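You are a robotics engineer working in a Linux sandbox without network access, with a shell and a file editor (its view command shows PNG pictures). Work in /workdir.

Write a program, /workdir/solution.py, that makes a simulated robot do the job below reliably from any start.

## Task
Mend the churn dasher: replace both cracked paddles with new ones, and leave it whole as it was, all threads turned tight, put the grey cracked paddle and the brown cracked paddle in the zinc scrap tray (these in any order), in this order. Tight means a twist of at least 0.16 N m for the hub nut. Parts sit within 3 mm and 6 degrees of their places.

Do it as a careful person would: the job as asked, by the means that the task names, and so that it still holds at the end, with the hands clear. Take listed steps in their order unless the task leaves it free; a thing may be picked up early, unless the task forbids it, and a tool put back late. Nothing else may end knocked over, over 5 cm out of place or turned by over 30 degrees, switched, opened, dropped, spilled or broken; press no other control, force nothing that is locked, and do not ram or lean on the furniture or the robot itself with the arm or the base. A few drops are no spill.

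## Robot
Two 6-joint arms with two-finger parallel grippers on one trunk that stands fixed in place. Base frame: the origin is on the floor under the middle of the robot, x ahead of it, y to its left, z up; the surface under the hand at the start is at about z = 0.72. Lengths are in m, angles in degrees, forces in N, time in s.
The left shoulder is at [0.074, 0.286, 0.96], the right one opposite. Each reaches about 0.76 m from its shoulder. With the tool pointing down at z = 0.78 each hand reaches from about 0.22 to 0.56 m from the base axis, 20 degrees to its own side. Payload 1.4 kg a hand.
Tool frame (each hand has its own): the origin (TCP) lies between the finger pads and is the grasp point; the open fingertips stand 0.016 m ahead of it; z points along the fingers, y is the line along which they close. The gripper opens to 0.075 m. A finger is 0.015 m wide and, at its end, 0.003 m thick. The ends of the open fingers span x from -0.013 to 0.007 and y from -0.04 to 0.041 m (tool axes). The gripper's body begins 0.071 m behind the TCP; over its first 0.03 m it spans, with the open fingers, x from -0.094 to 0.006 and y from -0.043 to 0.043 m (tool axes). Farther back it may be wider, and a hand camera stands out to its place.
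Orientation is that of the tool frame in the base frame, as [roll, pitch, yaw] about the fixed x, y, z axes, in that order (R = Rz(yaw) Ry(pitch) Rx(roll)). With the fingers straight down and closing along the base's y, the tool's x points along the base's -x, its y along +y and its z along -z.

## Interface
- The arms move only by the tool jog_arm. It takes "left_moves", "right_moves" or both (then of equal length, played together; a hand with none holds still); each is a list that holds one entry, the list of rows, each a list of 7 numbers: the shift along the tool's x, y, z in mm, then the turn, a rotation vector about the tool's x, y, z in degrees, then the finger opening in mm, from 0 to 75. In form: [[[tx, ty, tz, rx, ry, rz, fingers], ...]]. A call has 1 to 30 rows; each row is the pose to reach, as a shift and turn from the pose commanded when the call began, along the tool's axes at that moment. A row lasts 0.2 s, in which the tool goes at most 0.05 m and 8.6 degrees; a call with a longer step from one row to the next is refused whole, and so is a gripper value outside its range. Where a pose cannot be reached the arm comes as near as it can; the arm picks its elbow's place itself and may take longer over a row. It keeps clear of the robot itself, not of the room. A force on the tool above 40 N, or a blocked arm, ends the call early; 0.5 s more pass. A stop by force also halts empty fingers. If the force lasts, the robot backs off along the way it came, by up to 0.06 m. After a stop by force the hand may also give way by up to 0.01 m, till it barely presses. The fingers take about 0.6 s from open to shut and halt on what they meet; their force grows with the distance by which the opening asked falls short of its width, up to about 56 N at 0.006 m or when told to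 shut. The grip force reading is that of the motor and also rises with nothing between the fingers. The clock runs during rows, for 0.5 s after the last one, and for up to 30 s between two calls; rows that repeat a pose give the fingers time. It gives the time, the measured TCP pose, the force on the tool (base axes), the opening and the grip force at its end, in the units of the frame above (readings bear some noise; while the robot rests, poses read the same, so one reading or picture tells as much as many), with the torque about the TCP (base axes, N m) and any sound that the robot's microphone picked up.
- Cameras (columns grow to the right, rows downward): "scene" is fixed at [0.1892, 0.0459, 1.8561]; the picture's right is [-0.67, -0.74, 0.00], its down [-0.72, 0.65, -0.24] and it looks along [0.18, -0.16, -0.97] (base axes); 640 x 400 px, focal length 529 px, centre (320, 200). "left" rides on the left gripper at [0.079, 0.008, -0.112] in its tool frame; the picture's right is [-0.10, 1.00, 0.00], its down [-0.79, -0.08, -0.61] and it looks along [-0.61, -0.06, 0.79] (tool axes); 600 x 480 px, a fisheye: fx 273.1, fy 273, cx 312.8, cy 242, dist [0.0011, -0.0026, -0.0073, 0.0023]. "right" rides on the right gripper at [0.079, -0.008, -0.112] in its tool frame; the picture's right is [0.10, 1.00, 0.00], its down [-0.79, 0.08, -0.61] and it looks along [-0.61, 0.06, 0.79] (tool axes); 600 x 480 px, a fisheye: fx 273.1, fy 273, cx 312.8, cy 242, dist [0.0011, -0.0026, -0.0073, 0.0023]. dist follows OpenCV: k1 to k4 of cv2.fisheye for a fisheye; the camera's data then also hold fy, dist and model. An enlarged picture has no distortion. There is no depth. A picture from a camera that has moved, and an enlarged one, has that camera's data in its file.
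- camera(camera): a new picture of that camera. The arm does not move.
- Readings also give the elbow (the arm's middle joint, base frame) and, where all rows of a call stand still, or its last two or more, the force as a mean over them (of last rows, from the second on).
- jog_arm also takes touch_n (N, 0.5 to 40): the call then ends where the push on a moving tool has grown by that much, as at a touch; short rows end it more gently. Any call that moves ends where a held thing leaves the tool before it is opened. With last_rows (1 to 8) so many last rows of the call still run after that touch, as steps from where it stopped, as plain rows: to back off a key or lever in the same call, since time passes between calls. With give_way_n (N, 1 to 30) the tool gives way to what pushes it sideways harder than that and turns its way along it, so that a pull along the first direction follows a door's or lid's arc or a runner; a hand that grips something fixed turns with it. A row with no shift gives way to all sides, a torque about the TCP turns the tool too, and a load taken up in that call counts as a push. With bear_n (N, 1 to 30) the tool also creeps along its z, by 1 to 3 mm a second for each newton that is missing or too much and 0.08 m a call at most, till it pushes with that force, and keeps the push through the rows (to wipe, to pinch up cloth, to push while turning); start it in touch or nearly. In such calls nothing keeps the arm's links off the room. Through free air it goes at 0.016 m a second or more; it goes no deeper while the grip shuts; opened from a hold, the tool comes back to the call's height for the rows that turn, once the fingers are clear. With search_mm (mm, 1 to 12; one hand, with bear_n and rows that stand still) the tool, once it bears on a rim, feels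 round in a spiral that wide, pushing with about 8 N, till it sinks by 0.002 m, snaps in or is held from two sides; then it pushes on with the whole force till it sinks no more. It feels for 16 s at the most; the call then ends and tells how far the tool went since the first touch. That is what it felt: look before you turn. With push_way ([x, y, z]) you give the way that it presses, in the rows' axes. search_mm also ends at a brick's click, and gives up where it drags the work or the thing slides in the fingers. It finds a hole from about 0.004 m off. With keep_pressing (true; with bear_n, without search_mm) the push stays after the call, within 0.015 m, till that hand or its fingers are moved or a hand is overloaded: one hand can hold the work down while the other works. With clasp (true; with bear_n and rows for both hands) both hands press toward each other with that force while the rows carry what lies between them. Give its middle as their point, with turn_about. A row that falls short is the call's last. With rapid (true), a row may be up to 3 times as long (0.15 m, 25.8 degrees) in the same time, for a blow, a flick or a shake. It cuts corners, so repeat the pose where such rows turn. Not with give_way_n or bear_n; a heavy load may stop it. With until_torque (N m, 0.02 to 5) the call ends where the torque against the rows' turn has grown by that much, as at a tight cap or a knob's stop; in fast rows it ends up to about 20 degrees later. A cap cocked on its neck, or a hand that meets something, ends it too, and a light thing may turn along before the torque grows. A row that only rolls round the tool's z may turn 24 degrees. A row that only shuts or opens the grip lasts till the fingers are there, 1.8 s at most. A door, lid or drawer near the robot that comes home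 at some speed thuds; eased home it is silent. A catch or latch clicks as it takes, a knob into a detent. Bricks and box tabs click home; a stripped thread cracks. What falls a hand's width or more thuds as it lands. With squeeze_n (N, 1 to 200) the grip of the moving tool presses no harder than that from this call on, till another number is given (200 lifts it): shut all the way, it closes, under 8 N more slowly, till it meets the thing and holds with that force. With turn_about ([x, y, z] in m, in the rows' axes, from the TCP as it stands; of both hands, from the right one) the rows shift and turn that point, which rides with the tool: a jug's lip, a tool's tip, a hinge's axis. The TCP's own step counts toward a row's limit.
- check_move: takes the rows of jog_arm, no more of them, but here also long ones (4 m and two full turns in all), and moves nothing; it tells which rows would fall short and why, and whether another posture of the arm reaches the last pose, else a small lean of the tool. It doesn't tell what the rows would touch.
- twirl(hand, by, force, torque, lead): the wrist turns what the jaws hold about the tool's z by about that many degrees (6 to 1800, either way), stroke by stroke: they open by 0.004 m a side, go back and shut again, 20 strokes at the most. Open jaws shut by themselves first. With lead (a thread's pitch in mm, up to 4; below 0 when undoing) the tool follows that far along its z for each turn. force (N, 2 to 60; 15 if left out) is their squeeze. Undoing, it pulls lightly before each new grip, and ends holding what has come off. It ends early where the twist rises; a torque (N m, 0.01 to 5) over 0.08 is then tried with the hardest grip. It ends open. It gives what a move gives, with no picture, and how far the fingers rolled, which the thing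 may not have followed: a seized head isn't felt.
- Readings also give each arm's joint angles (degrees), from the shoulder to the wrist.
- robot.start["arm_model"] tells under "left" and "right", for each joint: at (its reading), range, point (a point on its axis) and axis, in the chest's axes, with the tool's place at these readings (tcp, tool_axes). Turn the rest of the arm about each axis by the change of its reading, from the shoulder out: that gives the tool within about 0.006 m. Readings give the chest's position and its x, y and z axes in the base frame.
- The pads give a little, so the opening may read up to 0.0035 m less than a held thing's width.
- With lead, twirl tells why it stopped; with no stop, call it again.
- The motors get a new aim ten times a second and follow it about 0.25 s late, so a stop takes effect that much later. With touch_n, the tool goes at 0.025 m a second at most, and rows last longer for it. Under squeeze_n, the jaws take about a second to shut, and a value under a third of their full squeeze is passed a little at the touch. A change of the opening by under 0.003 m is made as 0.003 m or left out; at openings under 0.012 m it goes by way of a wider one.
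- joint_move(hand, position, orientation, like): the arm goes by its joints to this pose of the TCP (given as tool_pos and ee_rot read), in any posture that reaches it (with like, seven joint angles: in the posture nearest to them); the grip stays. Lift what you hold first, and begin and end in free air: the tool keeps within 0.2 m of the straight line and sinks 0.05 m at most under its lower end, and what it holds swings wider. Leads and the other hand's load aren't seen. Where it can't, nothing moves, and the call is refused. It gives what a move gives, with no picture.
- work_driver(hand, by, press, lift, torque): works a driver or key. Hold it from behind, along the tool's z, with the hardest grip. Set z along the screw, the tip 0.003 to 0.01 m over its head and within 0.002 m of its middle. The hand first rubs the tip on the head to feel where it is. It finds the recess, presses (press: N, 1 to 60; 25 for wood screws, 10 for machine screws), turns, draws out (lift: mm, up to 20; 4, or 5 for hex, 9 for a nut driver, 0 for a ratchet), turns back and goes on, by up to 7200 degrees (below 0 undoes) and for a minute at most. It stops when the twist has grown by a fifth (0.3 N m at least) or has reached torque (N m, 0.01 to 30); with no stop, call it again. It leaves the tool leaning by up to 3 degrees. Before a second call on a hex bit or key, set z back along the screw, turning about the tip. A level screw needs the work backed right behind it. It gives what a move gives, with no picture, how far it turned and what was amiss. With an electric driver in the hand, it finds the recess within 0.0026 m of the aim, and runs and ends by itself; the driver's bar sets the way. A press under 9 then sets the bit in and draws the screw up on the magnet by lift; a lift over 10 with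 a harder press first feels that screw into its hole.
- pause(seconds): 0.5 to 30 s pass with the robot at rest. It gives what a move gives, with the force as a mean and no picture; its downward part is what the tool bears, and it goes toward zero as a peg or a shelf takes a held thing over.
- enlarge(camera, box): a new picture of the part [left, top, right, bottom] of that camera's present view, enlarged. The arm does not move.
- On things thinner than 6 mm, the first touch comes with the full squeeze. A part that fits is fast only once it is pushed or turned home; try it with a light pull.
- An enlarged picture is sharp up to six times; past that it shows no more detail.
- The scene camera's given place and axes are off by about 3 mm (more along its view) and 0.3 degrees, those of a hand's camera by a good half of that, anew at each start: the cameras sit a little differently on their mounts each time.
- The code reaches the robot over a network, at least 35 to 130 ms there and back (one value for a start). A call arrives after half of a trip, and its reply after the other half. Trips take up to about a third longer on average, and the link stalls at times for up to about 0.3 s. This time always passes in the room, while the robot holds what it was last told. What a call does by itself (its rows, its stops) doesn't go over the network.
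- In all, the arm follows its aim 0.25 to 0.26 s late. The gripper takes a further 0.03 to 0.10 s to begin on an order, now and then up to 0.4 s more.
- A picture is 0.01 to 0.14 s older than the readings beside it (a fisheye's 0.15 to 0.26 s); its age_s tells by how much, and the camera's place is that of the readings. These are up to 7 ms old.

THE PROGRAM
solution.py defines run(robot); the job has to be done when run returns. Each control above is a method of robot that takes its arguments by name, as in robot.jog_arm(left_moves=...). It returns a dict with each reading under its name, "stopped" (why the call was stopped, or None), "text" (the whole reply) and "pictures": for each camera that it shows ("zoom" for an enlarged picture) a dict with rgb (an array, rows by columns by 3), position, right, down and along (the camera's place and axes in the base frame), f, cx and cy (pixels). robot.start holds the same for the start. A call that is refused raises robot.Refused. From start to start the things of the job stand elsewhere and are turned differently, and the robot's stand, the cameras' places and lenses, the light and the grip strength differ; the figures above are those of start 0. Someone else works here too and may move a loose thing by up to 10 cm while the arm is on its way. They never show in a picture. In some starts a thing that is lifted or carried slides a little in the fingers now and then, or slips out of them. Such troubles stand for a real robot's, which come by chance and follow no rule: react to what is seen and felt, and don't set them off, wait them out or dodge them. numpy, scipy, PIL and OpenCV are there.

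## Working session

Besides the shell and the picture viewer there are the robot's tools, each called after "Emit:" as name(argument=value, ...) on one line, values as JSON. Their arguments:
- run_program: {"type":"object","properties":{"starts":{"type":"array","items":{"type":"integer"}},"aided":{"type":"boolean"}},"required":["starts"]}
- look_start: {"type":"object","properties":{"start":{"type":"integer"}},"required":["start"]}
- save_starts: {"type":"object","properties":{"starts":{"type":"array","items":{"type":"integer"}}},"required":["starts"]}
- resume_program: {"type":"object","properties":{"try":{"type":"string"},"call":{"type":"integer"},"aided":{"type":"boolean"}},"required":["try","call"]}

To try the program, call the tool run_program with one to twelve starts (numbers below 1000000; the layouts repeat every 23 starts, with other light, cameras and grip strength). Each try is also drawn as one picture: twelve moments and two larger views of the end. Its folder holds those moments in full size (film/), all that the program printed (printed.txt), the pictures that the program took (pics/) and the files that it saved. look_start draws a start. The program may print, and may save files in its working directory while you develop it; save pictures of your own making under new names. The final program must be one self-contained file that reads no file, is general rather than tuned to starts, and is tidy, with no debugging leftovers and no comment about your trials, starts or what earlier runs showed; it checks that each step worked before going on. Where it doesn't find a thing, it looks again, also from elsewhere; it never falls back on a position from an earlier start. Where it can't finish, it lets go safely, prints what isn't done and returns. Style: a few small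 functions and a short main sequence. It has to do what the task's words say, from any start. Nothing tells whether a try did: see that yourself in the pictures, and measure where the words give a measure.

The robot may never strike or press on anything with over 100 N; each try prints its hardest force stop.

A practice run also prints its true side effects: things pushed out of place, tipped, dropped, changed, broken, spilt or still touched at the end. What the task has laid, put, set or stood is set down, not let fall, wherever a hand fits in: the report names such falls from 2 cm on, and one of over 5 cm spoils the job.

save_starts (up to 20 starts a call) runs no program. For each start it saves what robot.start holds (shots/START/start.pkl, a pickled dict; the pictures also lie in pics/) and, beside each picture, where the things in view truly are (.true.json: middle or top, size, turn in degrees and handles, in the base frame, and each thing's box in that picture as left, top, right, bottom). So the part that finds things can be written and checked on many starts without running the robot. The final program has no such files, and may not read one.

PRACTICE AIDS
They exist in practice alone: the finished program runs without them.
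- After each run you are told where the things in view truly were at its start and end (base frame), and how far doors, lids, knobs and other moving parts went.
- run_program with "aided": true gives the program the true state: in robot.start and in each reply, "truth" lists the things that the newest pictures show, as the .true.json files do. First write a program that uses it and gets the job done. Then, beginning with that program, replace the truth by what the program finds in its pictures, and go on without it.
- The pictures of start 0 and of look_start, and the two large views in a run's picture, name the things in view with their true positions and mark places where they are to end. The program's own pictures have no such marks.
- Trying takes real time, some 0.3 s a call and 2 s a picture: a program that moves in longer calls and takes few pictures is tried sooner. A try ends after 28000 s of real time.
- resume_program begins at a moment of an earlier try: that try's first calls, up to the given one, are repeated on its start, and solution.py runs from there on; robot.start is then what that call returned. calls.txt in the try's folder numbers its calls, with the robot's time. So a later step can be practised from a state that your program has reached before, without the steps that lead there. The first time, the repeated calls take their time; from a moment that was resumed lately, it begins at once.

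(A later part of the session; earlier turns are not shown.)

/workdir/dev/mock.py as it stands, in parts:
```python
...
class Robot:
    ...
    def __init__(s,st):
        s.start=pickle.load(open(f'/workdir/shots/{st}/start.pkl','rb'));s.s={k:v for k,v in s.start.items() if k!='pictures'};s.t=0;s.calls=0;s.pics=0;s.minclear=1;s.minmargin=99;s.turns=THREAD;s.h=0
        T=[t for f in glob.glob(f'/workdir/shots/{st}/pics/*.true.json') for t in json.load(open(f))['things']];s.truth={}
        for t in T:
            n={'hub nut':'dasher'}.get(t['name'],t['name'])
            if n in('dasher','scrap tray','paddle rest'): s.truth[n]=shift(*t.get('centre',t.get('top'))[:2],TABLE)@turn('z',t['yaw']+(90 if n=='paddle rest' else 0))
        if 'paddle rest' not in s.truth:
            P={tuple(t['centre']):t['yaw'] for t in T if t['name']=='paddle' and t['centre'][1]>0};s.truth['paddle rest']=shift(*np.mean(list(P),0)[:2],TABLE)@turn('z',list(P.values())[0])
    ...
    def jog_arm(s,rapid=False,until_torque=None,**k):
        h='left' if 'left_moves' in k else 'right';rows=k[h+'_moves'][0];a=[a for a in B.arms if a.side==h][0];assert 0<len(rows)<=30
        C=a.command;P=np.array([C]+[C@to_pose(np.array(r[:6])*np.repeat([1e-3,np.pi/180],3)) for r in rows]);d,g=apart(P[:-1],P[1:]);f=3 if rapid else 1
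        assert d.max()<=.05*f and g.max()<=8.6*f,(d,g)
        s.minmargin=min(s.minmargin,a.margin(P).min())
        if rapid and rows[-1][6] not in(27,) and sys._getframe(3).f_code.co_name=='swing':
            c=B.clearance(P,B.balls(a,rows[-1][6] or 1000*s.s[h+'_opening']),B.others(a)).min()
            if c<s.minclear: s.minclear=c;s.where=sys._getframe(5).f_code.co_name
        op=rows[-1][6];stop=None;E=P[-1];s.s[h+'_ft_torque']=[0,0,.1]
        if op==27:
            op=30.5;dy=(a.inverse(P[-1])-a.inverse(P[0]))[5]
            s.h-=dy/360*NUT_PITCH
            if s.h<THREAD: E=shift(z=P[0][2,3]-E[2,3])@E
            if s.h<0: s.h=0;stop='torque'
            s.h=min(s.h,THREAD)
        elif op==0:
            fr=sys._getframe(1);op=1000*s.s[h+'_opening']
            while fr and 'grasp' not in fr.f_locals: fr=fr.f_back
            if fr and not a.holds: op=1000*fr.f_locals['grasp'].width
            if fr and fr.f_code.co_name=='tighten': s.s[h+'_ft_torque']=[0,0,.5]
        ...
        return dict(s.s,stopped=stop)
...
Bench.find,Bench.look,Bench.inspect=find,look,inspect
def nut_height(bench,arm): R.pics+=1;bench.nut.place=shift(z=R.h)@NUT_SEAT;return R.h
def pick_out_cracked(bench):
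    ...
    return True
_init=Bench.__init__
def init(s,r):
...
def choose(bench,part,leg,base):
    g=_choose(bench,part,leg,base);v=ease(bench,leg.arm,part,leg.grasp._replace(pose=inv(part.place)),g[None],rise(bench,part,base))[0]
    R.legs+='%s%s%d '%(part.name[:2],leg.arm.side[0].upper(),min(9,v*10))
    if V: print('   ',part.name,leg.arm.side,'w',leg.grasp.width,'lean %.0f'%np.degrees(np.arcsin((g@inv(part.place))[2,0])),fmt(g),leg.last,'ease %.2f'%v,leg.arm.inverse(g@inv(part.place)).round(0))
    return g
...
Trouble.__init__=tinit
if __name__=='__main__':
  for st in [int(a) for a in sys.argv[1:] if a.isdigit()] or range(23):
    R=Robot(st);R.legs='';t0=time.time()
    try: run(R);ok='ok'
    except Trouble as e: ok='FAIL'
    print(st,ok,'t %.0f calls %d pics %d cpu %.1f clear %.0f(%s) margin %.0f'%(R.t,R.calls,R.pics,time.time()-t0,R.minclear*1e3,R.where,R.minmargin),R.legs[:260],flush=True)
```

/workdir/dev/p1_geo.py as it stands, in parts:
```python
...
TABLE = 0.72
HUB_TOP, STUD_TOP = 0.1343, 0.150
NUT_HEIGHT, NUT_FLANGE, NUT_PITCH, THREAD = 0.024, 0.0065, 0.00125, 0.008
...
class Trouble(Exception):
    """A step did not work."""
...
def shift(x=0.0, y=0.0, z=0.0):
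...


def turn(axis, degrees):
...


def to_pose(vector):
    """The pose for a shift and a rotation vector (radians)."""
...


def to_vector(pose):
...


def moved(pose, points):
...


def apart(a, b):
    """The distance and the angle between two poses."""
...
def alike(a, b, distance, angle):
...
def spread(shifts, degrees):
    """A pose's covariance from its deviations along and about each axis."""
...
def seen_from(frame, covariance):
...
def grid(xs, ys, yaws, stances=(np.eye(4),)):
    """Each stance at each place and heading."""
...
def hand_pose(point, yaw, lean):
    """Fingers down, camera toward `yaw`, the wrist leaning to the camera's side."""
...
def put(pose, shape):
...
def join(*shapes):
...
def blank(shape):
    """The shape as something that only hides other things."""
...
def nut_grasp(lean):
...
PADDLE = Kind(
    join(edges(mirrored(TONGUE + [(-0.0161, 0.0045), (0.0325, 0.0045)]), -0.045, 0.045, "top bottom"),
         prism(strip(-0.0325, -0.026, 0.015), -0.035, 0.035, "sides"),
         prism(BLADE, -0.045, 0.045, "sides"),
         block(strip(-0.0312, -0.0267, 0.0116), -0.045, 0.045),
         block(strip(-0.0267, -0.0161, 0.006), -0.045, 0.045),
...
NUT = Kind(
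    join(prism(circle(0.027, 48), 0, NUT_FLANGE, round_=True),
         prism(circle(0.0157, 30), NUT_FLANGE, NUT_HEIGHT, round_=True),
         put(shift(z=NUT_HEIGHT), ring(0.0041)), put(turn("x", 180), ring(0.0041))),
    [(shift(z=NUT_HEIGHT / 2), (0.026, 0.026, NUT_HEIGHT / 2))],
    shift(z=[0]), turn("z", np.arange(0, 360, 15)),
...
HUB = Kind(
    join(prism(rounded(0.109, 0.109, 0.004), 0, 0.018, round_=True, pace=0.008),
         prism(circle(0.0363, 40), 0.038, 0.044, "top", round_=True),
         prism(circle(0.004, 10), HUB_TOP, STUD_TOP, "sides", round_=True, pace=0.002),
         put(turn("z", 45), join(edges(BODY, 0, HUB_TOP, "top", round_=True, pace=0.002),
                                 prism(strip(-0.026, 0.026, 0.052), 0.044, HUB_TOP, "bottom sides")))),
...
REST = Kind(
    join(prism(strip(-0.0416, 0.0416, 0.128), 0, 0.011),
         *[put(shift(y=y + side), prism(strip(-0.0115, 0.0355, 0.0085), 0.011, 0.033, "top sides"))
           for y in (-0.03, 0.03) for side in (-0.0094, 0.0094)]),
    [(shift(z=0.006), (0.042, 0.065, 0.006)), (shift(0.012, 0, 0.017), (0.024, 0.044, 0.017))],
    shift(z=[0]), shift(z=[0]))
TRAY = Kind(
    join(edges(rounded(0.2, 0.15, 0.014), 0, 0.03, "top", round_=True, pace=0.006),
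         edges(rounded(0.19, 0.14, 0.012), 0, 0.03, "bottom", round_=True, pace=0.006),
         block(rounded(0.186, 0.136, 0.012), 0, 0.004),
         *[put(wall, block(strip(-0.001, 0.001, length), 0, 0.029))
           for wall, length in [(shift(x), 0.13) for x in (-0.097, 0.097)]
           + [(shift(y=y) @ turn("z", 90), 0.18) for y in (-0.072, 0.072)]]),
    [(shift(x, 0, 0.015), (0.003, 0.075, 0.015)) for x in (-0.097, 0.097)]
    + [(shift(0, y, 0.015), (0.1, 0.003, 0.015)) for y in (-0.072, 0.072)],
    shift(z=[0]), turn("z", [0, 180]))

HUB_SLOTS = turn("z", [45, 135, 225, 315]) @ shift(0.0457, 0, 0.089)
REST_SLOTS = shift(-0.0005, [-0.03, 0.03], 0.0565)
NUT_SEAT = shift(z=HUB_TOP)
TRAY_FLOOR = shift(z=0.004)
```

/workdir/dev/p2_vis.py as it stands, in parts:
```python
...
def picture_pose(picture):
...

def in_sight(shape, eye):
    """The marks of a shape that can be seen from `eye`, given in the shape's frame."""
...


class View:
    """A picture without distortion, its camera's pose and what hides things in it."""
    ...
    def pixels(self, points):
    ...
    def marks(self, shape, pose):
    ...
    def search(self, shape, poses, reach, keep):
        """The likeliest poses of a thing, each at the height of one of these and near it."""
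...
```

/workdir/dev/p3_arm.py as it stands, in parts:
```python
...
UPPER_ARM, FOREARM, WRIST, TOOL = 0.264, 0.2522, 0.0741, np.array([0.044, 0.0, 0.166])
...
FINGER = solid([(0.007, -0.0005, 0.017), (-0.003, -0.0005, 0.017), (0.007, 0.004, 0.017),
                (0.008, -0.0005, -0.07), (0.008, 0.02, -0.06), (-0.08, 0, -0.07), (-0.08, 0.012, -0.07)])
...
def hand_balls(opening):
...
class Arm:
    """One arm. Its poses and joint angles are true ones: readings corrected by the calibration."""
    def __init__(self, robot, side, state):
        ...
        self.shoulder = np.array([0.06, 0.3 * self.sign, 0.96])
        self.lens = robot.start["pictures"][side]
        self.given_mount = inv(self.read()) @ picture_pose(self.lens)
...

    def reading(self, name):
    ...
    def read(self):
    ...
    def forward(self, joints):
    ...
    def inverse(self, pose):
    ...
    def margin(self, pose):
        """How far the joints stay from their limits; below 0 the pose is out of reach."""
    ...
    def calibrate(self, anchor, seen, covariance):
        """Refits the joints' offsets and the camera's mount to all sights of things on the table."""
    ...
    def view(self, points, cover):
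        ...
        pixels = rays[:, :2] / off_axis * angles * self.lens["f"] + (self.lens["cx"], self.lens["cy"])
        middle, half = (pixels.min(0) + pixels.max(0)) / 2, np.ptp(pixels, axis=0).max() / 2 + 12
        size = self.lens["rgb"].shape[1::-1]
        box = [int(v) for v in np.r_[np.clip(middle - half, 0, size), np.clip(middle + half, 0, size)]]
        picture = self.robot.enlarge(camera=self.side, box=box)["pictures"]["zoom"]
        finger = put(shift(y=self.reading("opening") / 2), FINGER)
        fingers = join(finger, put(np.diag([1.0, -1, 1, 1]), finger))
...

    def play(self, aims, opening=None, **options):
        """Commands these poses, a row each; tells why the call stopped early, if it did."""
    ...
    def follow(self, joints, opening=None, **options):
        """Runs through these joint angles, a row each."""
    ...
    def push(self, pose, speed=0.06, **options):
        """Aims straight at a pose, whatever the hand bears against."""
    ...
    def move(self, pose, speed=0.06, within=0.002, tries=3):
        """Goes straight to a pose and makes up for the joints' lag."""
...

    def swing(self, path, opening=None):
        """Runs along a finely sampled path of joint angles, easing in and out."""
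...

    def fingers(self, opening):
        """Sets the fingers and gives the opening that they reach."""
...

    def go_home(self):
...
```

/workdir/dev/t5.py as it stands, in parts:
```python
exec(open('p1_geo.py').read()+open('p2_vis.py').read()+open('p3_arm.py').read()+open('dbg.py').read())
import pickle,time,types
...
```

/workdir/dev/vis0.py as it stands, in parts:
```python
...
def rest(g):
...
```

View /workdir/v/col.png

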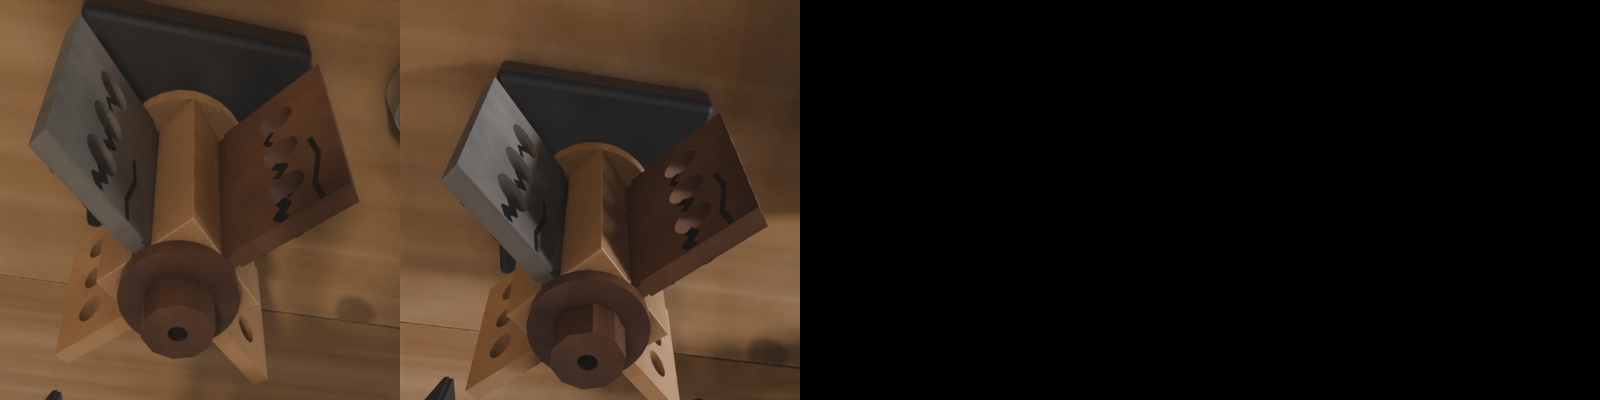

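```bash
cd /workdir/dev; cp p4_job.py old/p4_job_a.py; cp p5_do.py old/p5_do_a.py; python3 - <<'E'
import re
def sub(f,a,b,n=1):
    s=open(f).read(); assert s.count(a)>=1,(f,a); open(f,'w').write(s.replace(a,b) if n==0 else s.replace(a,b,n))
sub('p1_geo.py','''    [(shift(x, 0, 0.015), (0.003, 0.075, 0.015)) for x in (-0.097, 0.097)]
''','''    [(shift(z=0.002), (0.1, 0.075, 0.002))]
    + [(shift(x, 0, 0.015), (0.003, 0.075, 0.015)) for x in (-0.097, 0.097)]
''')
sub('p1_geo.py','shift(0.0457, 0, 0.089)','shift(0.0453, 0, 0.089)')
sub('p2_vis.py','''def in_sight(shape, eye):''','''def enlarged(robot, camera, pixels):
    """An enlarged picture of the part of a camera's view that holds these pixels."""
    size = robot.start["pictures"][camera]["rgb"].shape[1::-1]
    middle, half = (pixels.min(0) + pixels.max(0)) / 2, np.ptp(pixels, axis=0).max() / 2 + 12
    low = np.clip(middle - half, 0, np.subtract(size, 60))
    box = [int(v) for v in np.r_[low, np.clip(middle + half, low + 60, size)]]
    return robot.enlarge(camera=camera, box=box)["pictures"]["zoom"]


def in_sight(shape, eye):''')
sub('p3_arm.py','''        middle, half = (pixels.min(0) + pixels.max(0)) / 2, np.ptp(pixels, axis=0).max() / 2 + 12
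        size = self.lens["rgb"].shape[1::-1]
        box = [int(v) for v in np.r_[np.clip(middle - half, 0, size), np.clip(middle + half, 0, size)]]
        picture = self.robot.enlarge(camera=self.side, box=box)["pictures"]["zoom"]
''','''        picture = enlarged(self.robot, self.side, pixels)
''')
E
cat > p4_job.py <<'E'


# ---------------------------------------------------------------- the bench

BACK = shift(z=-0.05)
SURE = 0.33


class Thing:
    """Something of a kind. Its place is relative to its base: another thing, a hand or None."""

    def __init__(self, name, kind, place=None, base=None):
        self.name, self.kind, self.place, self.base = name, kind, place, base
        self.anchor, self.lost = None, place is None

    @property
    def pose(self):
        return self.base.pose @ self.place if self.base else self.place

    def attach(self, base, pose):
        self.base, self.place, self.lost = base, inv(base.pose) @ pose if base else pose, False

    def balls(self, pose=np.eye(4), scale=1):
        """Points on its first box, as balls without a radius."""
        middle, half = self.kind.boxes[0]
        steps = np.linspace(-scale, scale, 5)
        points = np.array(list(product(steps, (-scale, scale), steps))) * half
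        return np.c_[moved(pose @ middle, points), np.zeros(len(points))]


def level(kind, pose):
    """The nearest pose in which a thing of this kind rests on the table."""
    stance = kind.stances[np.argmax(kind.stances[:, 2, :3] @ pose[2, :3])]
    axes = pose @ inv(stance)
    return shift(*pose[:2, 3], TABLE) @ turn("z", np.degrees(np.arctan2(axes[1, 0], axes[0, 0]))) @ stance


def upright(pose, shifts, degrees):
    """The covariance of a pose that is unsure by this much along and about the base's axes."""
    return seen_from(inv(pose) @ shift(*pose[:3, 3]), spread(shifts, degrees))


def extent(shape, pose, reach):
    """Points that span a shape and the table around it."""
    around = grid((-reach, reach), (-reach, reach), 0) @ pose
    return moved(around, shape.marks[::5, 0]).reshape(-1, 3)


def best(fits):
    return max(fits, key=lambda fit: fit.score)


class Bench:
    """What stands on the table, and how to see it and to move among it."""

    def __init__(self, robot):
        self.robot, state = robot, dict(robot.start)
        self.arms = [Arm(robot, side, state) for side in ("right", "left")]
        self.hub, self.rest = Thing("dasher", HUB), Thing("paddle rest", REST)
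        self.tray, self.nut = Thing("scrap tray", TRAY), Thing("hub nut", NUT, NUT_SEAT, self.hub)
        self.fitted = [Thing("paddle", PADDLE, slot, self.hub) for slot in HUB_SLOTS]
        self.new = [Thing("new paddle", PADDLE, slot, self.rest) for slot in REST_SLOTS]
        self.things = [self.hub, self.tray, self.rest, self.nut, *self.fitted, *self.new]
        self.cracked, self.slots = [], []

    def parts(self, base):
        return [thing for thing in self.things if thing.base is base and not thing.lost]

    def others(self, *skip):
        return [thing for thing in self.things if thing not in skip and thing.base not in skip
                and not thing.lost and not getattr(thing.base, "lost", False)]

    def shape(self, thing):
        return join(thing.kind.shape, *[put(part.place, part.kind.shape) for part in self.parts(thing)])

    def cover(self, thing):
        return [put(other.pose, blank(other.kind.shape)) for other in self.others(thing)]

    def clearance(self, poses, balls, obstacles, table=True):
        """How far these balls stay from the obstacles and the robot's stand, for each pose."""
        points = moved(poses, balls[:, :3]).astype(np.float32)
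        gaps = np.minimum(points[..., 2] - TABLE if table else 1, points[..., 0] - 0.13)
        for thing in obstacles:
            for pose, half in thing.kind.boxes:
                local = abs(moved(inv(thing.pose @ pose).astype(np.float32), points))
                outside = np.maximum(local[..., 0] - half[0], local[..., 1] - half[1])
                gaps = np.minimum(gaps, np.maximum(outside, local[..., 2] - half[2]))
        return (gaps - balls[:, 3]).min(-1)

    def balls(self, arm, opening):
        return np.concatenate([hand_balls(opening)] + [part.balls(part.place) for part in self.parts(arm)])

    def withdraw(self, arms):
        for arm in arms:
            if not alike(arm.pose, arm.home, 0.04, 20):
                self.swing(arm, arm.home)

    def swing(self, arm, pose, opening=None):
        """Takes a hand to a pose on the lowest arc that keeps clear."""
        balls = self.balls(arm, max(opening or 0, 1000 * arm.reading("opening")))
        start, goal = arm.inverse(arm.command) + arm.offsets, arm.inverse(pose)
        parts = np.linspace(0, 1, 60)[:, None]
        lifts = np.arange(0, 45, 4)[:, None, None] * np.eye(6)[1]
        paths = start + (goal - start) * parts ** 2 * (3 - 2 * parts) - lifts * (1 - (2 * parts - 1) ** 4)
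        gaps = self.clearance(arm.forward(paths), balls, self.others(arm))
        costs = ((1 - gaps / 0.035).clip(0) ** 3).sum(1) + 0.1 * np.arange(len(paths))
        arm.sweep(paths[costs.argmin()], opening)

    def travel(self, arm, pose, opening=None):
        """Takes a hand to a pose, with the other arm out of the way."""
        if arm.margin(pose) < 0:
            raise Trouble(f"the {arm.side} arm cannot reach {pose[:3, 3].round(3)}")
        self.withdraw(other for other in self.arms if other is not arm)
        self.swing(arm, pose, opening)

    def overlook(self, arm, point, side=0):
        """Brings a hand's camera over a point, turned by `side` from the arm's own direction."""
        x, y = arm.shoulder[:2] - point[:2]
        for back, lean in product((0, 0.05, 0.1, 0.2), (15, 25, 35, 50, 0)):
            pose = hand_pose(point, np.degrees(np.arctan2(y, x)) + side, lean) @ shift(z=-back)
            if arm.margin(pose) > 7 and self.clearance(pose, self.balls(arm, 75), self.others(arm)) > 0.025:
                return self.travel(arm, pose, None if arm.holds else 75)
        raise Trouble(f"the {arm.side} hand cannot get a view of {point.round(3)}")

    def look(self, arm, thing, reach=0.02, turns=(-8, 0, 8)):
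        """Finds a thing near where it is thought to be; gives the view, or None if it is not there."""
        shape, pose, middle = self.shape(thing), thing.pose, shift(*thing.pose[:3, 3])
        view = arm.view(extent(shape, pose, reach), self.cover(thing))
        prior = seen_from(inv(pose) @ arm.pose, spread(0.0015, 0.7) if arm.sights else spread(0.004, 3.5))
        prior += upright(pose, (0.004, 0.004, 0.0005), (0.5, 0.5, 4))
        starts = [pose] + view.search(shape, middle @ turn("z", turns) @ inv(middle) @ pose, reach, 4)
        fit = best(view.fit(shape, start, prior) for start in starts)
        if fit.score < SURE:
            return None
        seen = inv(view.pose) @ fit.pose
        if thing in (self.hub, self.rest) and fit.score > SURE + 0.1:
            if thing.anchor is None or len(arm.sights) > 2 and not alike(pose, fit.pose, 0.01, 5):
                thing.anchor = level(thing.kind, fit.pose)
            arm.calibrate(thing.anchor, seen, fit.covariance)
        view.pose = arm.pose @ arm.mount
        if thing.base is not self.hub:
            thing.attach(thing.base, view.pose @ seen)
        return view

    def gauge(self, arm, part, seat):
        """Measures how far a part stands above its seat on the hub."""
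        shape, pose, heights = part.kind.shape, self.hub.pose @ seat, (0, 0.004, 0.008, 0.013, 0.02)
        view = arm.view(np.r_[extent(shape, pose, 0), extent(shape, shift(z=0.02) @ pose, 0)], self.cover(part))
        fit = best(view.fit(shape, start, spread((0.0007, 0.0007, 0.003), 1), (12, 8, 6, 4, 3, 2, 2, 1.5))
                   for start in pose @ shift(z=heights))
        if fit.score < 0.25:
            part.lost = True
            raise Trouble(f"the {part.name} is not on the dasher")
        height = (inv(pose) @ fit.pose)[2, 3]
        part.base, part.place = self.hub, shift(z=max(height, 0)) @ seat
        return height

    def inspect(self, arm, part):
        """Measures how a held part lies between the fingers."""
        shape, hand = part.kind.shape, arm.pose
        view = arm.view(extent(shape, part.pose, 0), [])
        prior = seen_from(inv(part.place), spread((0.003, 0.0007, 0.003), (1, 4, 1)))
        slides = [shift(z=-drop) @ hand @ turn("y", angle) @ part.place
                  for drop in (0, 0.005, 0.01) for angle in (0, -7, 7)]
        fits = [view.fit(shape, pose, prior, (16, 12, 8, 6, 4, 3, 2, 2, 1.5, 1.5)) for pose in slides]
        fit = best(fits) if best(fits).score > fits[0].score + 0.01 else fits[0]
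        if fit.score > 0.2:
            part.attach(arm, fit.pose)

    def from_above(self, points, cover):
        """An enlarged picture from the scene camera that shows these points."""
        lens = self.robot.start["pictures"]["scene"]
        rays = moved(inv(picture_pose(lens)), points)
        picture = enlarged(self.robot, "scene", rays[:, :2] / rays[:, 2:] * lens["f"] + (lens["cx"], lens["cy"]))
        return View(picture, picture_pose(picture), join(FINGER, *cover))

    def outlooks(self, thing):
        """Ever more ways to view the table, with the places in each where a lost thing may be."""
        if not thing.kind.grasps:
            self.withdraw(self.arms)
            yield self.from_above, np.arange(0.25, 0.75, 0.11), np.arange(-0.55, 0.6, 0.11)
        last = thing.pose[:2, 3] if thing.place is not None else np.array([0.45, 0.0])
        spots = sorted(product((0.32, 0.52), (-0.4, -0.2, 0, 0.2, 0.4)), key=lambda spot: norm(spot - last))
        for (x, y), side in [(last, 0), (last, 50), (last, -50)] + [(spot, 0) for spot in spots]:
            arm = self.arms[int(y > 0)]
            self.overlook(arm, np.array([x, y, TABLE + 0.2]), side)
            yield arm.view, *np.add.outer((x, y), np.linspace(-0.16, 0.16, 5))

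    def find(self, thing):
        """Searches the table for a thing, and checks the likeliest places in enlarged pictures."""
        kind, shape = thing.kind, self.shape(thing)
        yaws = np.arange(0, 360 / (1 + sum(kind.twins[1:, 2, 2] > 0)), 10)

        def settle(view, starts):
            fits = [view.fit(shape, start, upright(start, (0.01, 0.01, 0.003), (1.5, 1.5, 8))) for start in starts]
            gaps = [self.clearance(fit.pose, thing.balls(scale=0.7), self.others(thing), False) for fit in fits]
            return sorted((fit for fit, gap in zip(fits, gaps) if gap > -0.004), key=lambda fit: -fit.score)

        for camera, xs, ys in self.outlooks(thing):
            places = shift(z=TABLE) @ grid(xs, ys, yaws, kind.stances)
            wide = camera(places[:, :3, 3], self.cover(thing))
            for guess in settle(wide, wide.search(shape, places, 0.55 * (xs[1] - xs[0]), 8))[:3]:
                close = camera(extent(shape, guess.pose, 0.02), self.cover(thing))
                turned = shift(z=TABLE) @ grid(*guess.pose[:2, 3], yaws, kind.stances)
                fits = settle(close, [guess.pose] + close.search(shape, turned, 0.025, 4))
                if fits and fits[0].score > SURE + 0.1:
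                    thing.anchor = None
                    return thing.attach(None, level(kind, fits[0].pose))
        raise Trouble(f"the {thing.name} is nowhere to be seen")
E
sed -i 's/def swing(self, path, opening=None):/def sweep(self, path, opening=None):/' p3_arm.py
cat > p5_do.py <<'E'


# ---------------------------------------------------------------- planning grasps

Leg = namedtuple("Leg", "arm grasp twin goals worth last")


def rise(bench, part, base):
    """How far a part has to be raised to come free of a base."""
    return 0.11 if base is bench.hub and part.kind is PADDLE else 0.05 if base else 0.03


def ease(bench, arm, part, grasp, poses, lift):
    """How comfortably a hand can take or leave a part at these poses: 0 not at all, 1 fully."""
    hands = poses @ grasp.pose
    result = (arm.margin(hands) - 7) / 15
    for way in (lambda hand: shift(z=lift) @ hand, lambda hand: hand @ BACK):
        some = result > 0
        result[some] = np.minimum(result[some], (arm.margin(way(hands[some])) - 5) / 10)
    balls, obstacles = hand_balls(grasp.opening), bench.others(part)
    for way, enough in ((np.eye(4), 0.008), (BACK, 0.02)):
        some = result > 0
        result[some] = np.minimum(result[some], bench.clearance(hands[some] @ way, balls, obstacles) / enough)
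    return result.clip(0, 1) * (1 - grasp.cost)


def free_spots(bench, part, aside):
    """Poses on the table with room around them, and how good each is."""
    spots = shift(z=TABLE) @ grid(np.arange(0.27, 0.6, 0.035), np.arange(-0.455, 0.46, 0.035),
                                  np.arange(0, 360, 30), part.kind.stances)
    room = bench.clearance(spots, part.balls()[::2], bench.others(part), table=False)
    worth = ((room - 0.025) / 0.05).clip(0, 1)
    if aside:
        worth *= (0.3 + 2.5 * abs(spots[:, 1, 3])).clip(0, 1)
    return spots[worth > 0], worth[worth > 0]


def plan(bench, part, base, goals, worth, aside=False):
    """The first leg of the way to one of the goals that takes the fewest grasps."""
    holds = list(product(bench.arms, part.kind.grasps))
    if part.base in bench.arms:
        firsts = [(part.base, part.grasp._replace(pose=inv(part.place)), np.eye(4), 1)]
    else:
        twins, lift = part.kind.twins, rise(bench, part, part.base)
        eases = [ease(bench, arm, part, grasp, part.pose @ twins, lift) for arm, grasp in holds]
        firsts = [(*hold, twins[each.argmax()], each.max()) for hold, each in zip(holds, eases) if each.any()]
    lift = rise(bench, part, base)
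    for depth in range(4):
        values = [first * (ease(bench, arm, part, grasp, goals, lift) * worth).max(initial=0)
                  for arm, grasp, _, first in firsts]
        if max(values, default=0) > 0 and (depth or not aside):
            return Leg(*firsts[np.argmax(values)][:3], goals, worth, depth == 0)
        onward = [(ease(bench, arm, part, grasp, goals, lift) * worth).max(initial=0) for arm, grasp in holds]
        goals, worth = free_spots(bench, part, aside)
        lift = rise(bench, part, None)
        worth = worth * np.max([value * ease(bench, arm, part, grasp, goals, lift)
                                for (arm, grasp), value in zip(holds, onward) if value > 0] or [0], axis=0)
        goals, worth = goals[worth > 0], worth[worth > 0]
    raise Trouble(f"no hand can move the {part.name} to its place")


def choose(bench, part, leg, base):
    """The goal that suits the way the part is held best, a near one before a far one."""
    grasp = leg.grasp._replace(pose=inv(part.place))
    values = ease(bench, leg.arm, part, grasp, leg.goals, rise(bench, part, base)) * leg.worth
    distances, angles = apart(part.pose, leg.goals)
    if values.max() <= 0:
        raise Trouble(f"the {part.name} is held the wrong way")
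    return leg.goals[np.argmax(values / (1 + distances + angles / 900))]


# ---------------------------------------------------------------- moving parts

def confirm(bench, arm, thing):
    """Looks at a thing and at what carries it; whichever is not there counts as lost."""
    if thing.base and thing.base is not bench.tray:
        confirm(bench, arm, thing.base)
    if not bench.look(arm, thing, 0.005 if thing.base in (bench.hub, bench.rest) else 0.02):
        thing.lost = thing is not bench.hub
        raise Trouble(f"the {thing.name} is not where it was")


def take(arm, part, pose, grasp):
    """Notes that a part is held: the fingers have centred it, but it may lie off within their plane."""
    slip = to_vector(inv(arm.pose) @ pose @ grasp.pose) * (1, 0, 1, 0, 1, 0)
    part.attach(arm, arm.pose @ to_pose(slip) @ inv(grasp.pose))
    part.grasp, arm.holds = grasp, arm.reading("opening")


def release(arm, part, base):
    part.attach(base, part.pose)
    arm.fingers(part.grasp.opening)
    arm.push(arm.pose @ BACK, 0.1)


def pick(bench, part, leg):
    arm, grasp, base, before = leg.arm, leg.grasp, part.base, part.pose
    bench.travel(arm, before @ leg.twin @ grasp.pose @ BACK, grasp.opening)
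    confirm(bench, arm, part)
    if not alike(before, part.pose, 0.012, 12):
        raise Trouble(f"the {part.name} has been moved")
    pose = part.pose @ leg.twin
    arm.move(pose @ grasp.pose @ shift(z=-0.025), tries=1)
    arm.move(pose @ grasp.pose)
    if abs(arm.fingers(0) - grasp.width) > 0.005:
        arm.fingers(grasp.opening)
        arm.push(arm.pose @ BACK)
        raise Trouble(f"the fingers missed the {part.name}")
    take(arm, part, pose, grasp)
    if arm.push(shift(z=rise(bench, part, base)) @ arm.pose):
        release(arm, part, base)
        raise Trouble(f"the {part.name} does not come free")
    bench.inspect(arm, part)


def set_down(bench, part, leg, base):
    """Puts a held part on the table or into the tray."""
    arm, goal = leg.arm, choose(bench, part, leg, base)
    bench.travel(arm, shift(z=rise(bench, part, base)) @ goal @ inv(part.place))
    bench.inspect(arm, part)
    if base:
        place = inv(base.pose) @ goal
        confirm(bench, arm, base)
        goal = level(base.kind, base.pose) @ place
    arm.move(shift(z=0.025 if base else 0.008) @ goal @ inv(part.place), tries=1)
    arm.move(shift(z=-0.001) @ goal @ inv(part.place), 0.03, 0.0025)
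    release(arm, part, base)
    confirm(bench, arm, part)


def mate(bench, part, leg):
    """Lowers a held part into its slot or onto the stud; tells whether it has gone home."""
    arm, hub = leg.arm, bench.hub
    seat = inv(hub.pose) @ choose(bench, part, leg, hub)
    mouth, home = (0.0903, 0) if part.kind is PADDLE else (STUD_TOP - HUB_TOP, THREAD)

    def hand(height):
        return hub.pose @ shift(z=height) @ seat @ inv(part.place)

    def height():
        return (inv(hub.pose) @ part.pose)[2, 3] - seat[2, 3]

    bench.travel(arm, hand(mouth + 0.022))
    confirm(bench, arm, hub)
    for _ in range(3):
        arm.move(hand(mouth + 0.012), tries=1)
        bench.inspect(arm, part)
        arm.move(hand(mouth + 0.004), 0.03, 0.001)
        arm.push(hand(mouth - 0.014), 0.03)
        if height() > mouth - 0.004:
            arm.feel_round()
        if height() < mouth - 0.004:
            break
    else:
        arm.move(hand(mouth + 0.022), tries=1)
        raise Trouble(f"the {part.name} does not go in")
    for extra in (0.003, 0.01, 0.02):
        if height() > home + 0.002:
            arm.push(hand(home - extra))
    release(arm, part, hub)
    part.place = shift(z=home) @ seat
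    confirm(bench, arm, hub)
    return bench.gauge(arm, part, seat) < home + 0.002


def advance(bench, part, base, goals, worth=1, aside=False):
    """Moves a part one grasp nearer to its goals; tells whether it has arrived, or stands aside."""
    leg = plan(bench, part, base, goals, worth, aside)
    if part.base not in bench.arms:
        pick(bench, part, leg)
    if leg.last and base is bench.hub:
        return mate(bench, part, leg)
    set_down(bench, part, leg, base if leg.last else None)
    return leg.last or aside


# ---------------------------------------------------------------- the nut

def stroke_path(bench):
    """The arm, grasp and poses for the longest anticlockwise stroke on the nut, and what it gains."""
    seat = bench.hub.pose @ NUT_SEAT
    for half, arm, lean in product(range(105, 25, -5), bench.arms, (18, 24, 12, 30)):
        x, y, _ = moved(inv(seat), arm.shoulder[None])[0]
        yaws = np.degrees(np.arctan2(y, x)) + np.linspace(-half, half, int(np.ceil(half / 11.7)) + 1)
        hands = seat @ turn("z", yaws) @ nut_grasp(lean)
        if arm.margin(shift(z=[[0], [0.02]]) @ hands).min() > 4:
            return arm, NUT.grasps[1]._replace(pose=nut_grasp(lean)), hands, half / 180 * NUT_PITCH
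    raise Trouble("no hand can turn the nut")


def reach_nut(bench, arm, hands):
    """Brings the open fingers around the nut in the middle of a stroke; gives the nut's height."""
    middle = hands[len(hands) // 2]
    bench.travel(arm, middle @ shift(z=-0.045), 60)
    confirm(bench, arm, bench.hub)
    height = bench.gauge(arm, bench.nut, NUT_SEAT)
    arm.move(shift(z=height + 0.002) @ middle, tries=1)
    return height


def stroke(arm, hands, height, lift, **options):
    """Turns the open hand back to the first pose, grips the nut there and turns it through the others."""
    joints = arm.inverse(shift(z=height) @ hands)
    here = abs(joints[:, 5] - arm.joints[5]).argmin()
    arm.follow(joints[here::-1], 60, rapid=True)
    if apart(arm.pose, shift(z=height) @ hands[0])[0] > 0.004:
        arm.move(shift(z=height) @ hands[0], tries=1)
    start = arm.pose[2, 3]
    aims = arm.inverse(shift(z=height + lift * np.linspace(0, 2, len(hands)).clip(0, 1)) @ hands)
    aims = arm.forward(aims - arm.offsets)
    aims[0] = arm.command
    stopped = arm.play(aims, 27, rapid=True, **options)
    if abs(arm.reading("opening") - 0.0305) > 0.002:
        arm.fingers(75)
        arm.push(arm.pose @ BACK)
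        raise Trouble("the fingers lost the nut")
    return arm.pose[2, 3] - start, stopped


def unscrew(bench):
    """Undoes the nut and lifts it off the stud."""
    arm, grasp, hands, gain = stroke_path(bench)
    height = reach_nut(bench, arm, hands)
    for _ in range(int(1.6 * THREAD / gain)):
        risen, _ = stroke(arm, hands, height, 0.014 if height + 2 * gain > THREAD else 0.003)
        if risen > 0.006:
            arm.fingers(0)
            take(arm, bench.nut, arm.pose @ inv(grasp.pose), grasp)
            arm.push(shift(z=0.035) @ hands[-1])
            return bench.inspect(arm, bench.nut)
        height = min(THREAD, height + gain)
    raise Trouble("the nut does not come off")


def tighten(bench):
    """Runs the nut down and tightens it, reading the twist against that of the free-running nut."""
    arm, _, hands, gain = stroke_path(bench)
    hands, twists = hands[::-1], []
    height = reach_nut(bench, arm, hands)
    while height > -0.0015 and not stroke(arm, hands, max(height, 0), -0.005, until_torque=0.25)[1]:
        height -= gain
        twists.append(arm.reading("ft_torque")[2])
    arm.fingers(60)
    arm.push(arm.pose @ shift(z=-0.03))
    if reach_nut(bench, arm, hands) > 0.0012:
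        return False
    arm.move(hands[len(hands) // 2])
    arm.fingers(0)
    pose, axis, wanted = arm.pose, shift(*bench.hub.pose[:2, 3]), np.median(twists or [0.15]) + 0.36
    for angle in range(8, 70, 4):
        if arm.reading("ft_torque")[2] < wanted:
            arm.push(axis @ turn("z", -angle) @ inv(axis) @ pose)
    tight = arm.reading("ft_torque")[2] >= wanted
    arm.fingers(60)
    arm.push(arm.pose @ BACK)
    return tight


# ---------------------------------------------------------------- the steps

def study(bench, thing, sides):
    """Looks at the dasher or the rest from several sides, which calibrates the arm beside it."""
    arm, views = bench.arms[int(thing.pose[1, 3] > 0)], []
    top = moved(thing.pose, bench.shape(thing).marks[:, 0])[:, 2].max()
    for side in sides:
        bench.overlook(arm, np.r_[thing.pose[:2, 3], top + 0.05], side)
        view = bench.look(arm, thing, 0.03, (-8, -4, 0, 4, 8))
        if not view:
            thing.lost = True
            raise Trouble(f"the {thing.name} is not where it was")
        views.append((view, thing.pose))
    return views


def top_colour(view, pose):
    """The colour of a paddle's top edge, on a log scale."""
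    points = shift(np.linspace(-0.012, 0.028, 21), 0, 0.045)[:, :3, 3]
    x, y = view.pixels(moved(inv(view.pose) @ pose, points)).round().astype(int).clip(0, view.size - 1).T
    return np.median(view.image[y, x], axis=0)


def pick_out_cracked(bench):
    """The grey paddle is the bluest of the four, the brown one the darkest and reddest."""
    red, green, blue = np.mean([[top_colour(view, hub @ paddle.place) for paddle in bench.fitted]
                                for view, hub in study(bench, bench.hub, (-55, 0, 55))], axis=0).T
    grey = np.argmax(blue - red)
    brown = next(k for k in np.argsort(green + 5 * (green - red)) if k != grey)
    bench.cracked, bench.slots = [bench.fitted[grey], bench.fitted[brown]], HUB_SLOTS[[grey, brown]]
    bench.fitted[grey].name, bench.fitted[brown].name = "grey paddle", "brown paddle"
    return True


def nut_goals(bench):
    return bench.hub.pose @ NUT_SEAT @ NUT.twins


def tray_goals(bench, paddle):
    """Poses for a paddle flat in the tray: best on the floor toward an end, else on the other paddle."""
    places = TRAY_FLOOR @ grid(np.linspace(-0.05, 0.05, 11), np.linspace(-0.024, 0.024, 7),
                               np.arange(0, 360, 15), PADDLE.stances[1:])
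    goals, there = bench.tray.pose @ places, [part for part in bench.parts(bench.tray) if part is not paddle]
    walls = ((0.093, 0.068) - abs(moved(places, paddle.balls()[:, :3])[..., :2]).max(1)).min(1)
    beside = bench.clearance(goals, paddle.balls(), there, table=False) > 0.005
    worth = ((walls - 0.004) / 0.008).clip(0, 1) * np.where(beside, 0.4 + abs(places[:, 0, 3]) / 0.08, 0.1)
    return (shift(z=0.013 * ~beside) @ goals)[worth > 0], worth[worth > 0]


def take_off_nut(bench):
    if bench.nut.base is bench.hub:
        unscrew(bench)
    return not bench.nut.base or advance(bench, bench.nut, bench.hub, nut_goals(bench), aside=True)


def take_out(bench, k):
    paddle = bench.cracked[k]
    return not paddle.base or advance(bench, paddle, bench.tray, *tray_goals(bench, paddle), aside=True)


def fit_new(bench, k):
    if bench.new[k].base is bench.rest and bench.rest.anchor is None:
        study(bench, bench.rest, (-45, 45))
    return advance(bench, bench.new[k], bench.hub, bench.hub.pose @ bench.slots[k:k + 1])


def screw_on_nut(bench):
    on_stud = bench.nut.base is bench.hub and bench.nut.place[2, 3] < HUB_TOP + THREAD + 0.002
    return (on_stud or advance(bench, bench.nut, bench.hub, nut_goals(bench))) and tighten(bench)


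def lies_in_tray(bench, paddle):
    place = inv(bench.tray.pose) @ paddle.pose
    return paddle.base not in bench.arms and (abs(place[:3, 3]) < (0.07, 0.045, 0.032)).all()


def scrap(bench, k):
    paddle = bench.cracked[k]
    if not lies_in_tray(bench, paddle):
        advance(bench, paddle, bench.tray, *tray_goals(bench, paddle))
    return lies_in_tray(bench, paddle)


def persist(bench, step, *args):
    """Repeats a step until it reports that it is done, finding again whatever gets lost."""
    reason = "its check keeps failing"
    for _ in range(9):
        try:
            for thing in bench.things:
                if thing.base in bench.arms and not thing.base.holds:
                    thing.attach(None, thing.pose)
                    thing.lost = True
                if thing.lost:
                    bench.find(thing)
            if step(bench, *args):
                return
        except (Trouble, bench.robot.Refused) as trouble:
            reason = trouble
    raise Trouble(reason)


def clear_away(bench):
    """Sets down whatever is still held and takes the hands out of the way."""
    for part in [part for arm in bench.arms if arm.holds for part in bench.parts(arm)]:
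        set_down(bench, part, Leg(part.base, part.grasp, None, *free_spots(bench, part, False), False), None)
    bench.withdraw(bench.arms)
    return True


STEPS = [
    ("find the cracked paddles", pick_out_cracked),
    ("take off the hub nut", take_off_nut),
    ("take out the grey paddle", take_out, 0),
    ("take out the brown paddle", take_out, 1),
    ("fit the first new paddle", fit_new, 0),
    ("fit the second new paddle", fit_new, 1),
    ("tighten the hub nut", screw_on_nut),
    ("put the brown paddle in the tray", scrap, 1),
    ("put the grey paddle in the tray", scrap, 0),
]


def run(robot):
    bench, steps = Bench(robot), list(STEPS)
    try:
        for arm in bench.arms:
            arm.go_home()
        while steps:
            persist(bench, *steps[0][1:])
            steps.pop(0)
        print("The dasher is mended and the cracked paddles lie in the tray.")
    except (Trouble, robot.Refused) as trouble:
        print(f"Stopped, as {trouble}. Not done:", "; ".join(step[0] for step in steps))
    try:
        clear_away(bench)
    except (Trouble, robot.Refused) as trouble:
        print(f"The hands may not be clear, as {trouble}.")
E
python3 - <<'E'
def sub(f,a,b,n=1):
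    s=open(f).read(); assert s.count(a)>=1,(f,a); open(f,'w').write(s.replace(a,b) if n==0 else s.replace(a,b,n))
sub('p3_arm.py','''    def fingers(self, opening):''','''    def feel_round(self):
        """Presses down lightly and feels round in a spiral until what it holds sinks in."""
        self.play(self.command[None], bear_n=6, search_mm=5, push_way=(-self.pose[2, :3]).tolist())
        self.command, self.lag = self.read(), np.zeros(6)

    def fingers(self, opening):''')
sub('p4_job.py','self.anchor, self.lost = None, place is None','self.anchor, self.grasp, self.lost = None, None, place is None')
s=open('mock.py').read()
a=s.index('def nut_height');b=s.index('_init=Bench')
s=s[:a]+'''def gauge(bench,arm,part,seat):
    R.pics+=1;h=R.h if part.kind is NUT else 0;part.base,part.place=bench.hub,shift(z=h)@seat;return h
Bench.gauge=gauge
def pick_out_cracked(bench):
    study(bench,bench.hub,(-55,0,55));bench.cracked=sorted(sorted(bench.fitted,key=lambda p:p.pose[0,3])[:2],key=lambda p:p.pose[1,3]);bench.slots=np.array([p.place for p in bench.cracked])
    for p in bench.cracked: p.name='cracked'
    return True
STEPS[0]=('find',pick_out_cracked)
'''+s[b:]
s=s.replace("=='swing'","=='sweep'").replace("sys._getframe(5)","sys._getframe(6)")
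s=s.replace("R.legs+='%s%s%d '%(part.name[:2],leg.arm.side[0].upper(),min(9,v*10))","R.legs+='%s%s%d%s '%(part.name[:2],leg.arm.side[0].upper(),min(9,v*10),'^' if base is bench.tray and g[2,3]>.735 else '')")
s=s.replace("try: run(R);ok='ok'","try: run(R);ok=''")
s=s.replace("if __name__","_print=print\ndef print(*a,**k):\n    if not str(a[0]).startswith('The dasher'): _print(*a,**k)\nif __name__")
s=s.replace("        s.minmargin=min(","""        J=a.inverse(P);Ef=shift(*a.shoulder)@turn('z',J[:,0])@shift(.02)@turn('y',J[:,1])@shift(z=UPPER_ARM)@turn('y',J[:,2])
        s.link=min(getattr(s,'link',1),B.clearance(Ef,np.array([(0,0,z,.04) for z in (.1,.15,.2,.2522)]),B.others(a)).min() if Ef[:,0,3].min()>.13 else 1)
        s.minmargin=min(""")
s=s.replace("margin %.0f'%(","link %.0f margin %.0f'%(").replace("R.where,R.minmargin","R.where,R.link*1e3,R.minmargin")
open('mock.py','w').write(s)
E
time python3 mock.py 2>&1 | cut -c1-220
```

```text
Stopped, as its check keeps failing. Not done: tighten the hub nut; put the brown paddle in the tray; put the grey paddle in the tray
0  t 567 calls 388 pics 84 cpu 5.4 clear 9(overlook) link 21 margin 3 huR9 crR8 crR8 neL9 neR8 neL9 neR8 huR9 !(its check keeps failing) 
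Stopped, as its check keeps failing. Not done: tighten the hub nut; put the brown paddle in the tray; put the grey paddle in the tray
1  t 566 calls 388 pics 84 cpu 3.5 clear 9(overlook) link 15 margin 9 huR9 crR8 crR8 neL9 neR8 neL9 neR8 huR9 !(its check keeps failing) 
Stopped, as its check keeps failing. Not done: tighten the hub nut; put the brown paddle in the tray; put the grey paddle in the tray
2  t 571 calls 388 pics 84 cpu 3.8 clear 9(overlook) link 26 margin 4 huR9 crR8 crR8 neL9 neR8 neL9 neR8 huR9 !(its check keeps failing) 
Stopped, as its check keeps failing. Not done: tighten the hub nut; put the brown paddle in the tray; put the grey paddle in the tray
3  t 568 calls 388 pics 84 cpu 4.7 clear 9(overlook) link 46 margin 9 huR9 crR9 crR8 neL9 neR8 neL9 neR8 huR9 !(its check keeps failing) 
Stopped, as its check keeps failing. Not done: tighten the hub nut; put the brown paddle in the tray; put the grey paddle in the tray
4  t 572 calls 388 pics 84 cpu 3.2 clear 9(overlook) link 17 margin 9 huR9 crR8 crR8 neL9 neR8 neL9 neR8 huR9 !(its check keeps failing) 
Stopped, as its check keeps failing. Not done: tighten the hub nut; put the brown paddle in the tray; put the grey paddle in the tray
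5  t 571 calls 388 pics 84 cpu 3.2 clear 9(overlook) link 29 margin 3 huR9 crR8 crR8 neL9 neR8 neL9 neR8 huR9 !(its check keeps failing) 
Stopped, as its check keeps failing. Not done: tighten the hub nut; put the brown paddle in the tray; put the grey paddle in the tray
6  t 571 calls 388 pics 84 cpu 2.9 clear 9(overlook) link 29 margin 4 huR9 crR8 crR8 neL8 neR8 neL9 neR8 huR9 !(its check keeps failing) 
Stopped, as its check keeps failing. Not done: tighten the hub nut; put the brown paddle in the tray; put the grey paddle in the tray
7  t 569 calls 388 pics 84 cpu 3.0 clear 9(overlook) link 29 margin 3 huR9 crR8 crR8 neL9 neR8 neL9 neR8 huR9 !(its check keeps failing) 
Stopped, as its check keeps failing. Not done: tighten the hub nut; put the brown paddle in the tray; put the grey paddle in the tray
8  t 568 calls 388 pics 84 cpu 3.1 clear 9(overlook) link 20 margin 3 huR9 crR8 crR8 neL9 neR8 neL9 neR8 huR9 !(its check keeps failing) 
Stopped, as its check keeps failing. Not done: tighten the hub nut; put the brown paddle in the tray; put the grey paddle in the tray
9  t 572 calls 390 pics 84 cpu 3.4 clear 9(overlook) link 22 margin 9 huR9 crR8 crR8 neL9 neR8 neL9 neR8 huR9 !(its check keeps failing) 
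Stopped, as its check keeps failing. Not done: tighten the hub nut; put the brown paddle in the tray; put the grey paddle in the tray
10  t 572 calls 388 pics 84 cpu 3.2 clear 9(overlook) link 13 margin 9 huR9 crR8 crR8 neL9 neR8 neL9 neR8 huR9 !(its check keeps failing) 
Stopped, as the right arm cannot reach [ 0.551 -0.263  0.928]. Not done: tighten the hub nut; put the brown paddle in the tray; put the grey paddle in the tray
11  t 576 calls 395 pics 84 cpu 3.5 clear 2(reach_nut) link 35 margin 0 huR9 crR8 crR8 neL9 neR8 neL9 neR8 huR9 !(the right arm cannot reach [ 0.551 -0.263  0.928]) !(the right arm cannot reach [ 0.551 -0.263  0.928]) !(
Stopped, as its check keeps failing. Not done: tighten the hub nut; put the brown paddle in the tray; put the grey paddle in the tray
12  t 572 calls 390 pics 84 cpu 3.5 clear 9(overlook) link 22 margin 9 huR9 crR8 crR8 neL9 neR8 neL9 neR8 huR9 !(its check keeps failing) 
Stopped, as its check keeps failing. Not done: tighten the hub nut; put the brown paddle in the tray; put the grey paddle in the tray
13  t 582 calls 392 pics 84 cpu 3.9 clear 9(overlook) link 25 margin 1 huR9 crR8 crL7 neL9 neR8 neL9 neR7 huR9 !(its check keeps failing) 
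Stopped, as its check keeps failing. Not done: tighten the hub nut; put the brown paddle in the tray; put the grey paddle in the tray
14  t 574 calls 388 pics 84 cpu 2.4 clear 9(overlook) link 42 margin 0 huR9 crR8 crR8 neL8 neR8 neL9 neR8 huR9 !(its check keeps failing) 
Stopped, as its check keeps failing. Not done: tighten the hub nut; put the brown paddle in the tray; put the grey paddle in the tray
15  t 582 calls 392 pics 84 cpu 2.2 clear 9(overlook) link 27 margin 1 huR9 crR8 crL7 neL9 neR8 neL9 neR7 huR9 !(its check keeps failing) 
Stopped, as its check keeps failing. Not done: tighten the hub nut; put the brown paddle in the tray; put the grey paddle in the tray
16  t 568 calls 388 pics 84 cpu 3.8 clear 9(overlook) link 22 margin 9 huR9 crR8 crR7 neL9 neR8 neL9 neR8 huR9 !(its check keeps failing) 
Stopped, as the right arm cannot reach [ 0.553 -0.313  0.928]. Not done: tighten the hub nut; put the brown paddle in the tray; put the grey paddle in the tray
17  t 581 calls 395 pics 84 cpu 3.6 clear 3(reach_nut) link 8 margin -0 huR9 crR8 crR8 neL9 neR8 neL9 neR8 huR9 !(the right arm cannot reach [ 0.553 -0.313  0.928]) !(the right arm cannot reach [ 0.553 -0.313  0.928]) !(
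Stopped, as its check keeps failing. Not done: tighten the hub nut; put the brown paddle in the tray; put the grey paddle in the tray
18  t 570 calls 388 pics 84 cpu 3.4 clear 9(overlook) link 29 margin 4 huR9 crR8 crR8 neL9 neR8 neL9 neR8 huR9 !(its check keeps failing) 
Stopped, as its check keeps failing. Not done: tighten the hub nut; put the brown paddle in the tray; put the grey paddle in the tray
19  t 571 calls 388 pics 84 cpu 5.3 clear 9(overlook) link 22 margin 9 huR9 crR8 crR8 neL9 neR8 neL9 neR8 huR9 !(its check keeps failing) 
Stopped, as its check keeps failing. Not done: tighten the hub nut; put the brown paddle in the tray; put the grey paddle in the tray
20  t 578 calls 392 pics 84 cpu 4.3 clear 9(overlook) link 33 margin 1 huR9 crR8 crR8 neL9 neR8 neL9 neR7 huR9 !(its check keeps failing) 
Stopped, as its check keeps failing. Not done: tighten the hub nut; put the brown paddle in the tray; put the grey paddle in the tray
21  t 569 calls 388 pics 84 cpu 4.4 clear 9(overlook) link 22 margin 9 huR9 crR8 crR8 neL9 neR8 neL9 neR8 huR9 !(its check keeps failing) 
Stopped, as its check keeps failing. Not done: tighten the hub nut; put the brown paddle in the tray; put the grey paddle in the tray
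22  t 587 calls 394 pics 84 cpu 5.2 clear 9(overlook) link 25 margin 1 huR9 crR8 crL7 neL9 neR8 neL9 neR7 huR9 !(its check keeps failing) 
real	1m27.191s
user	1m19.161s
sys	0m0.659s
```

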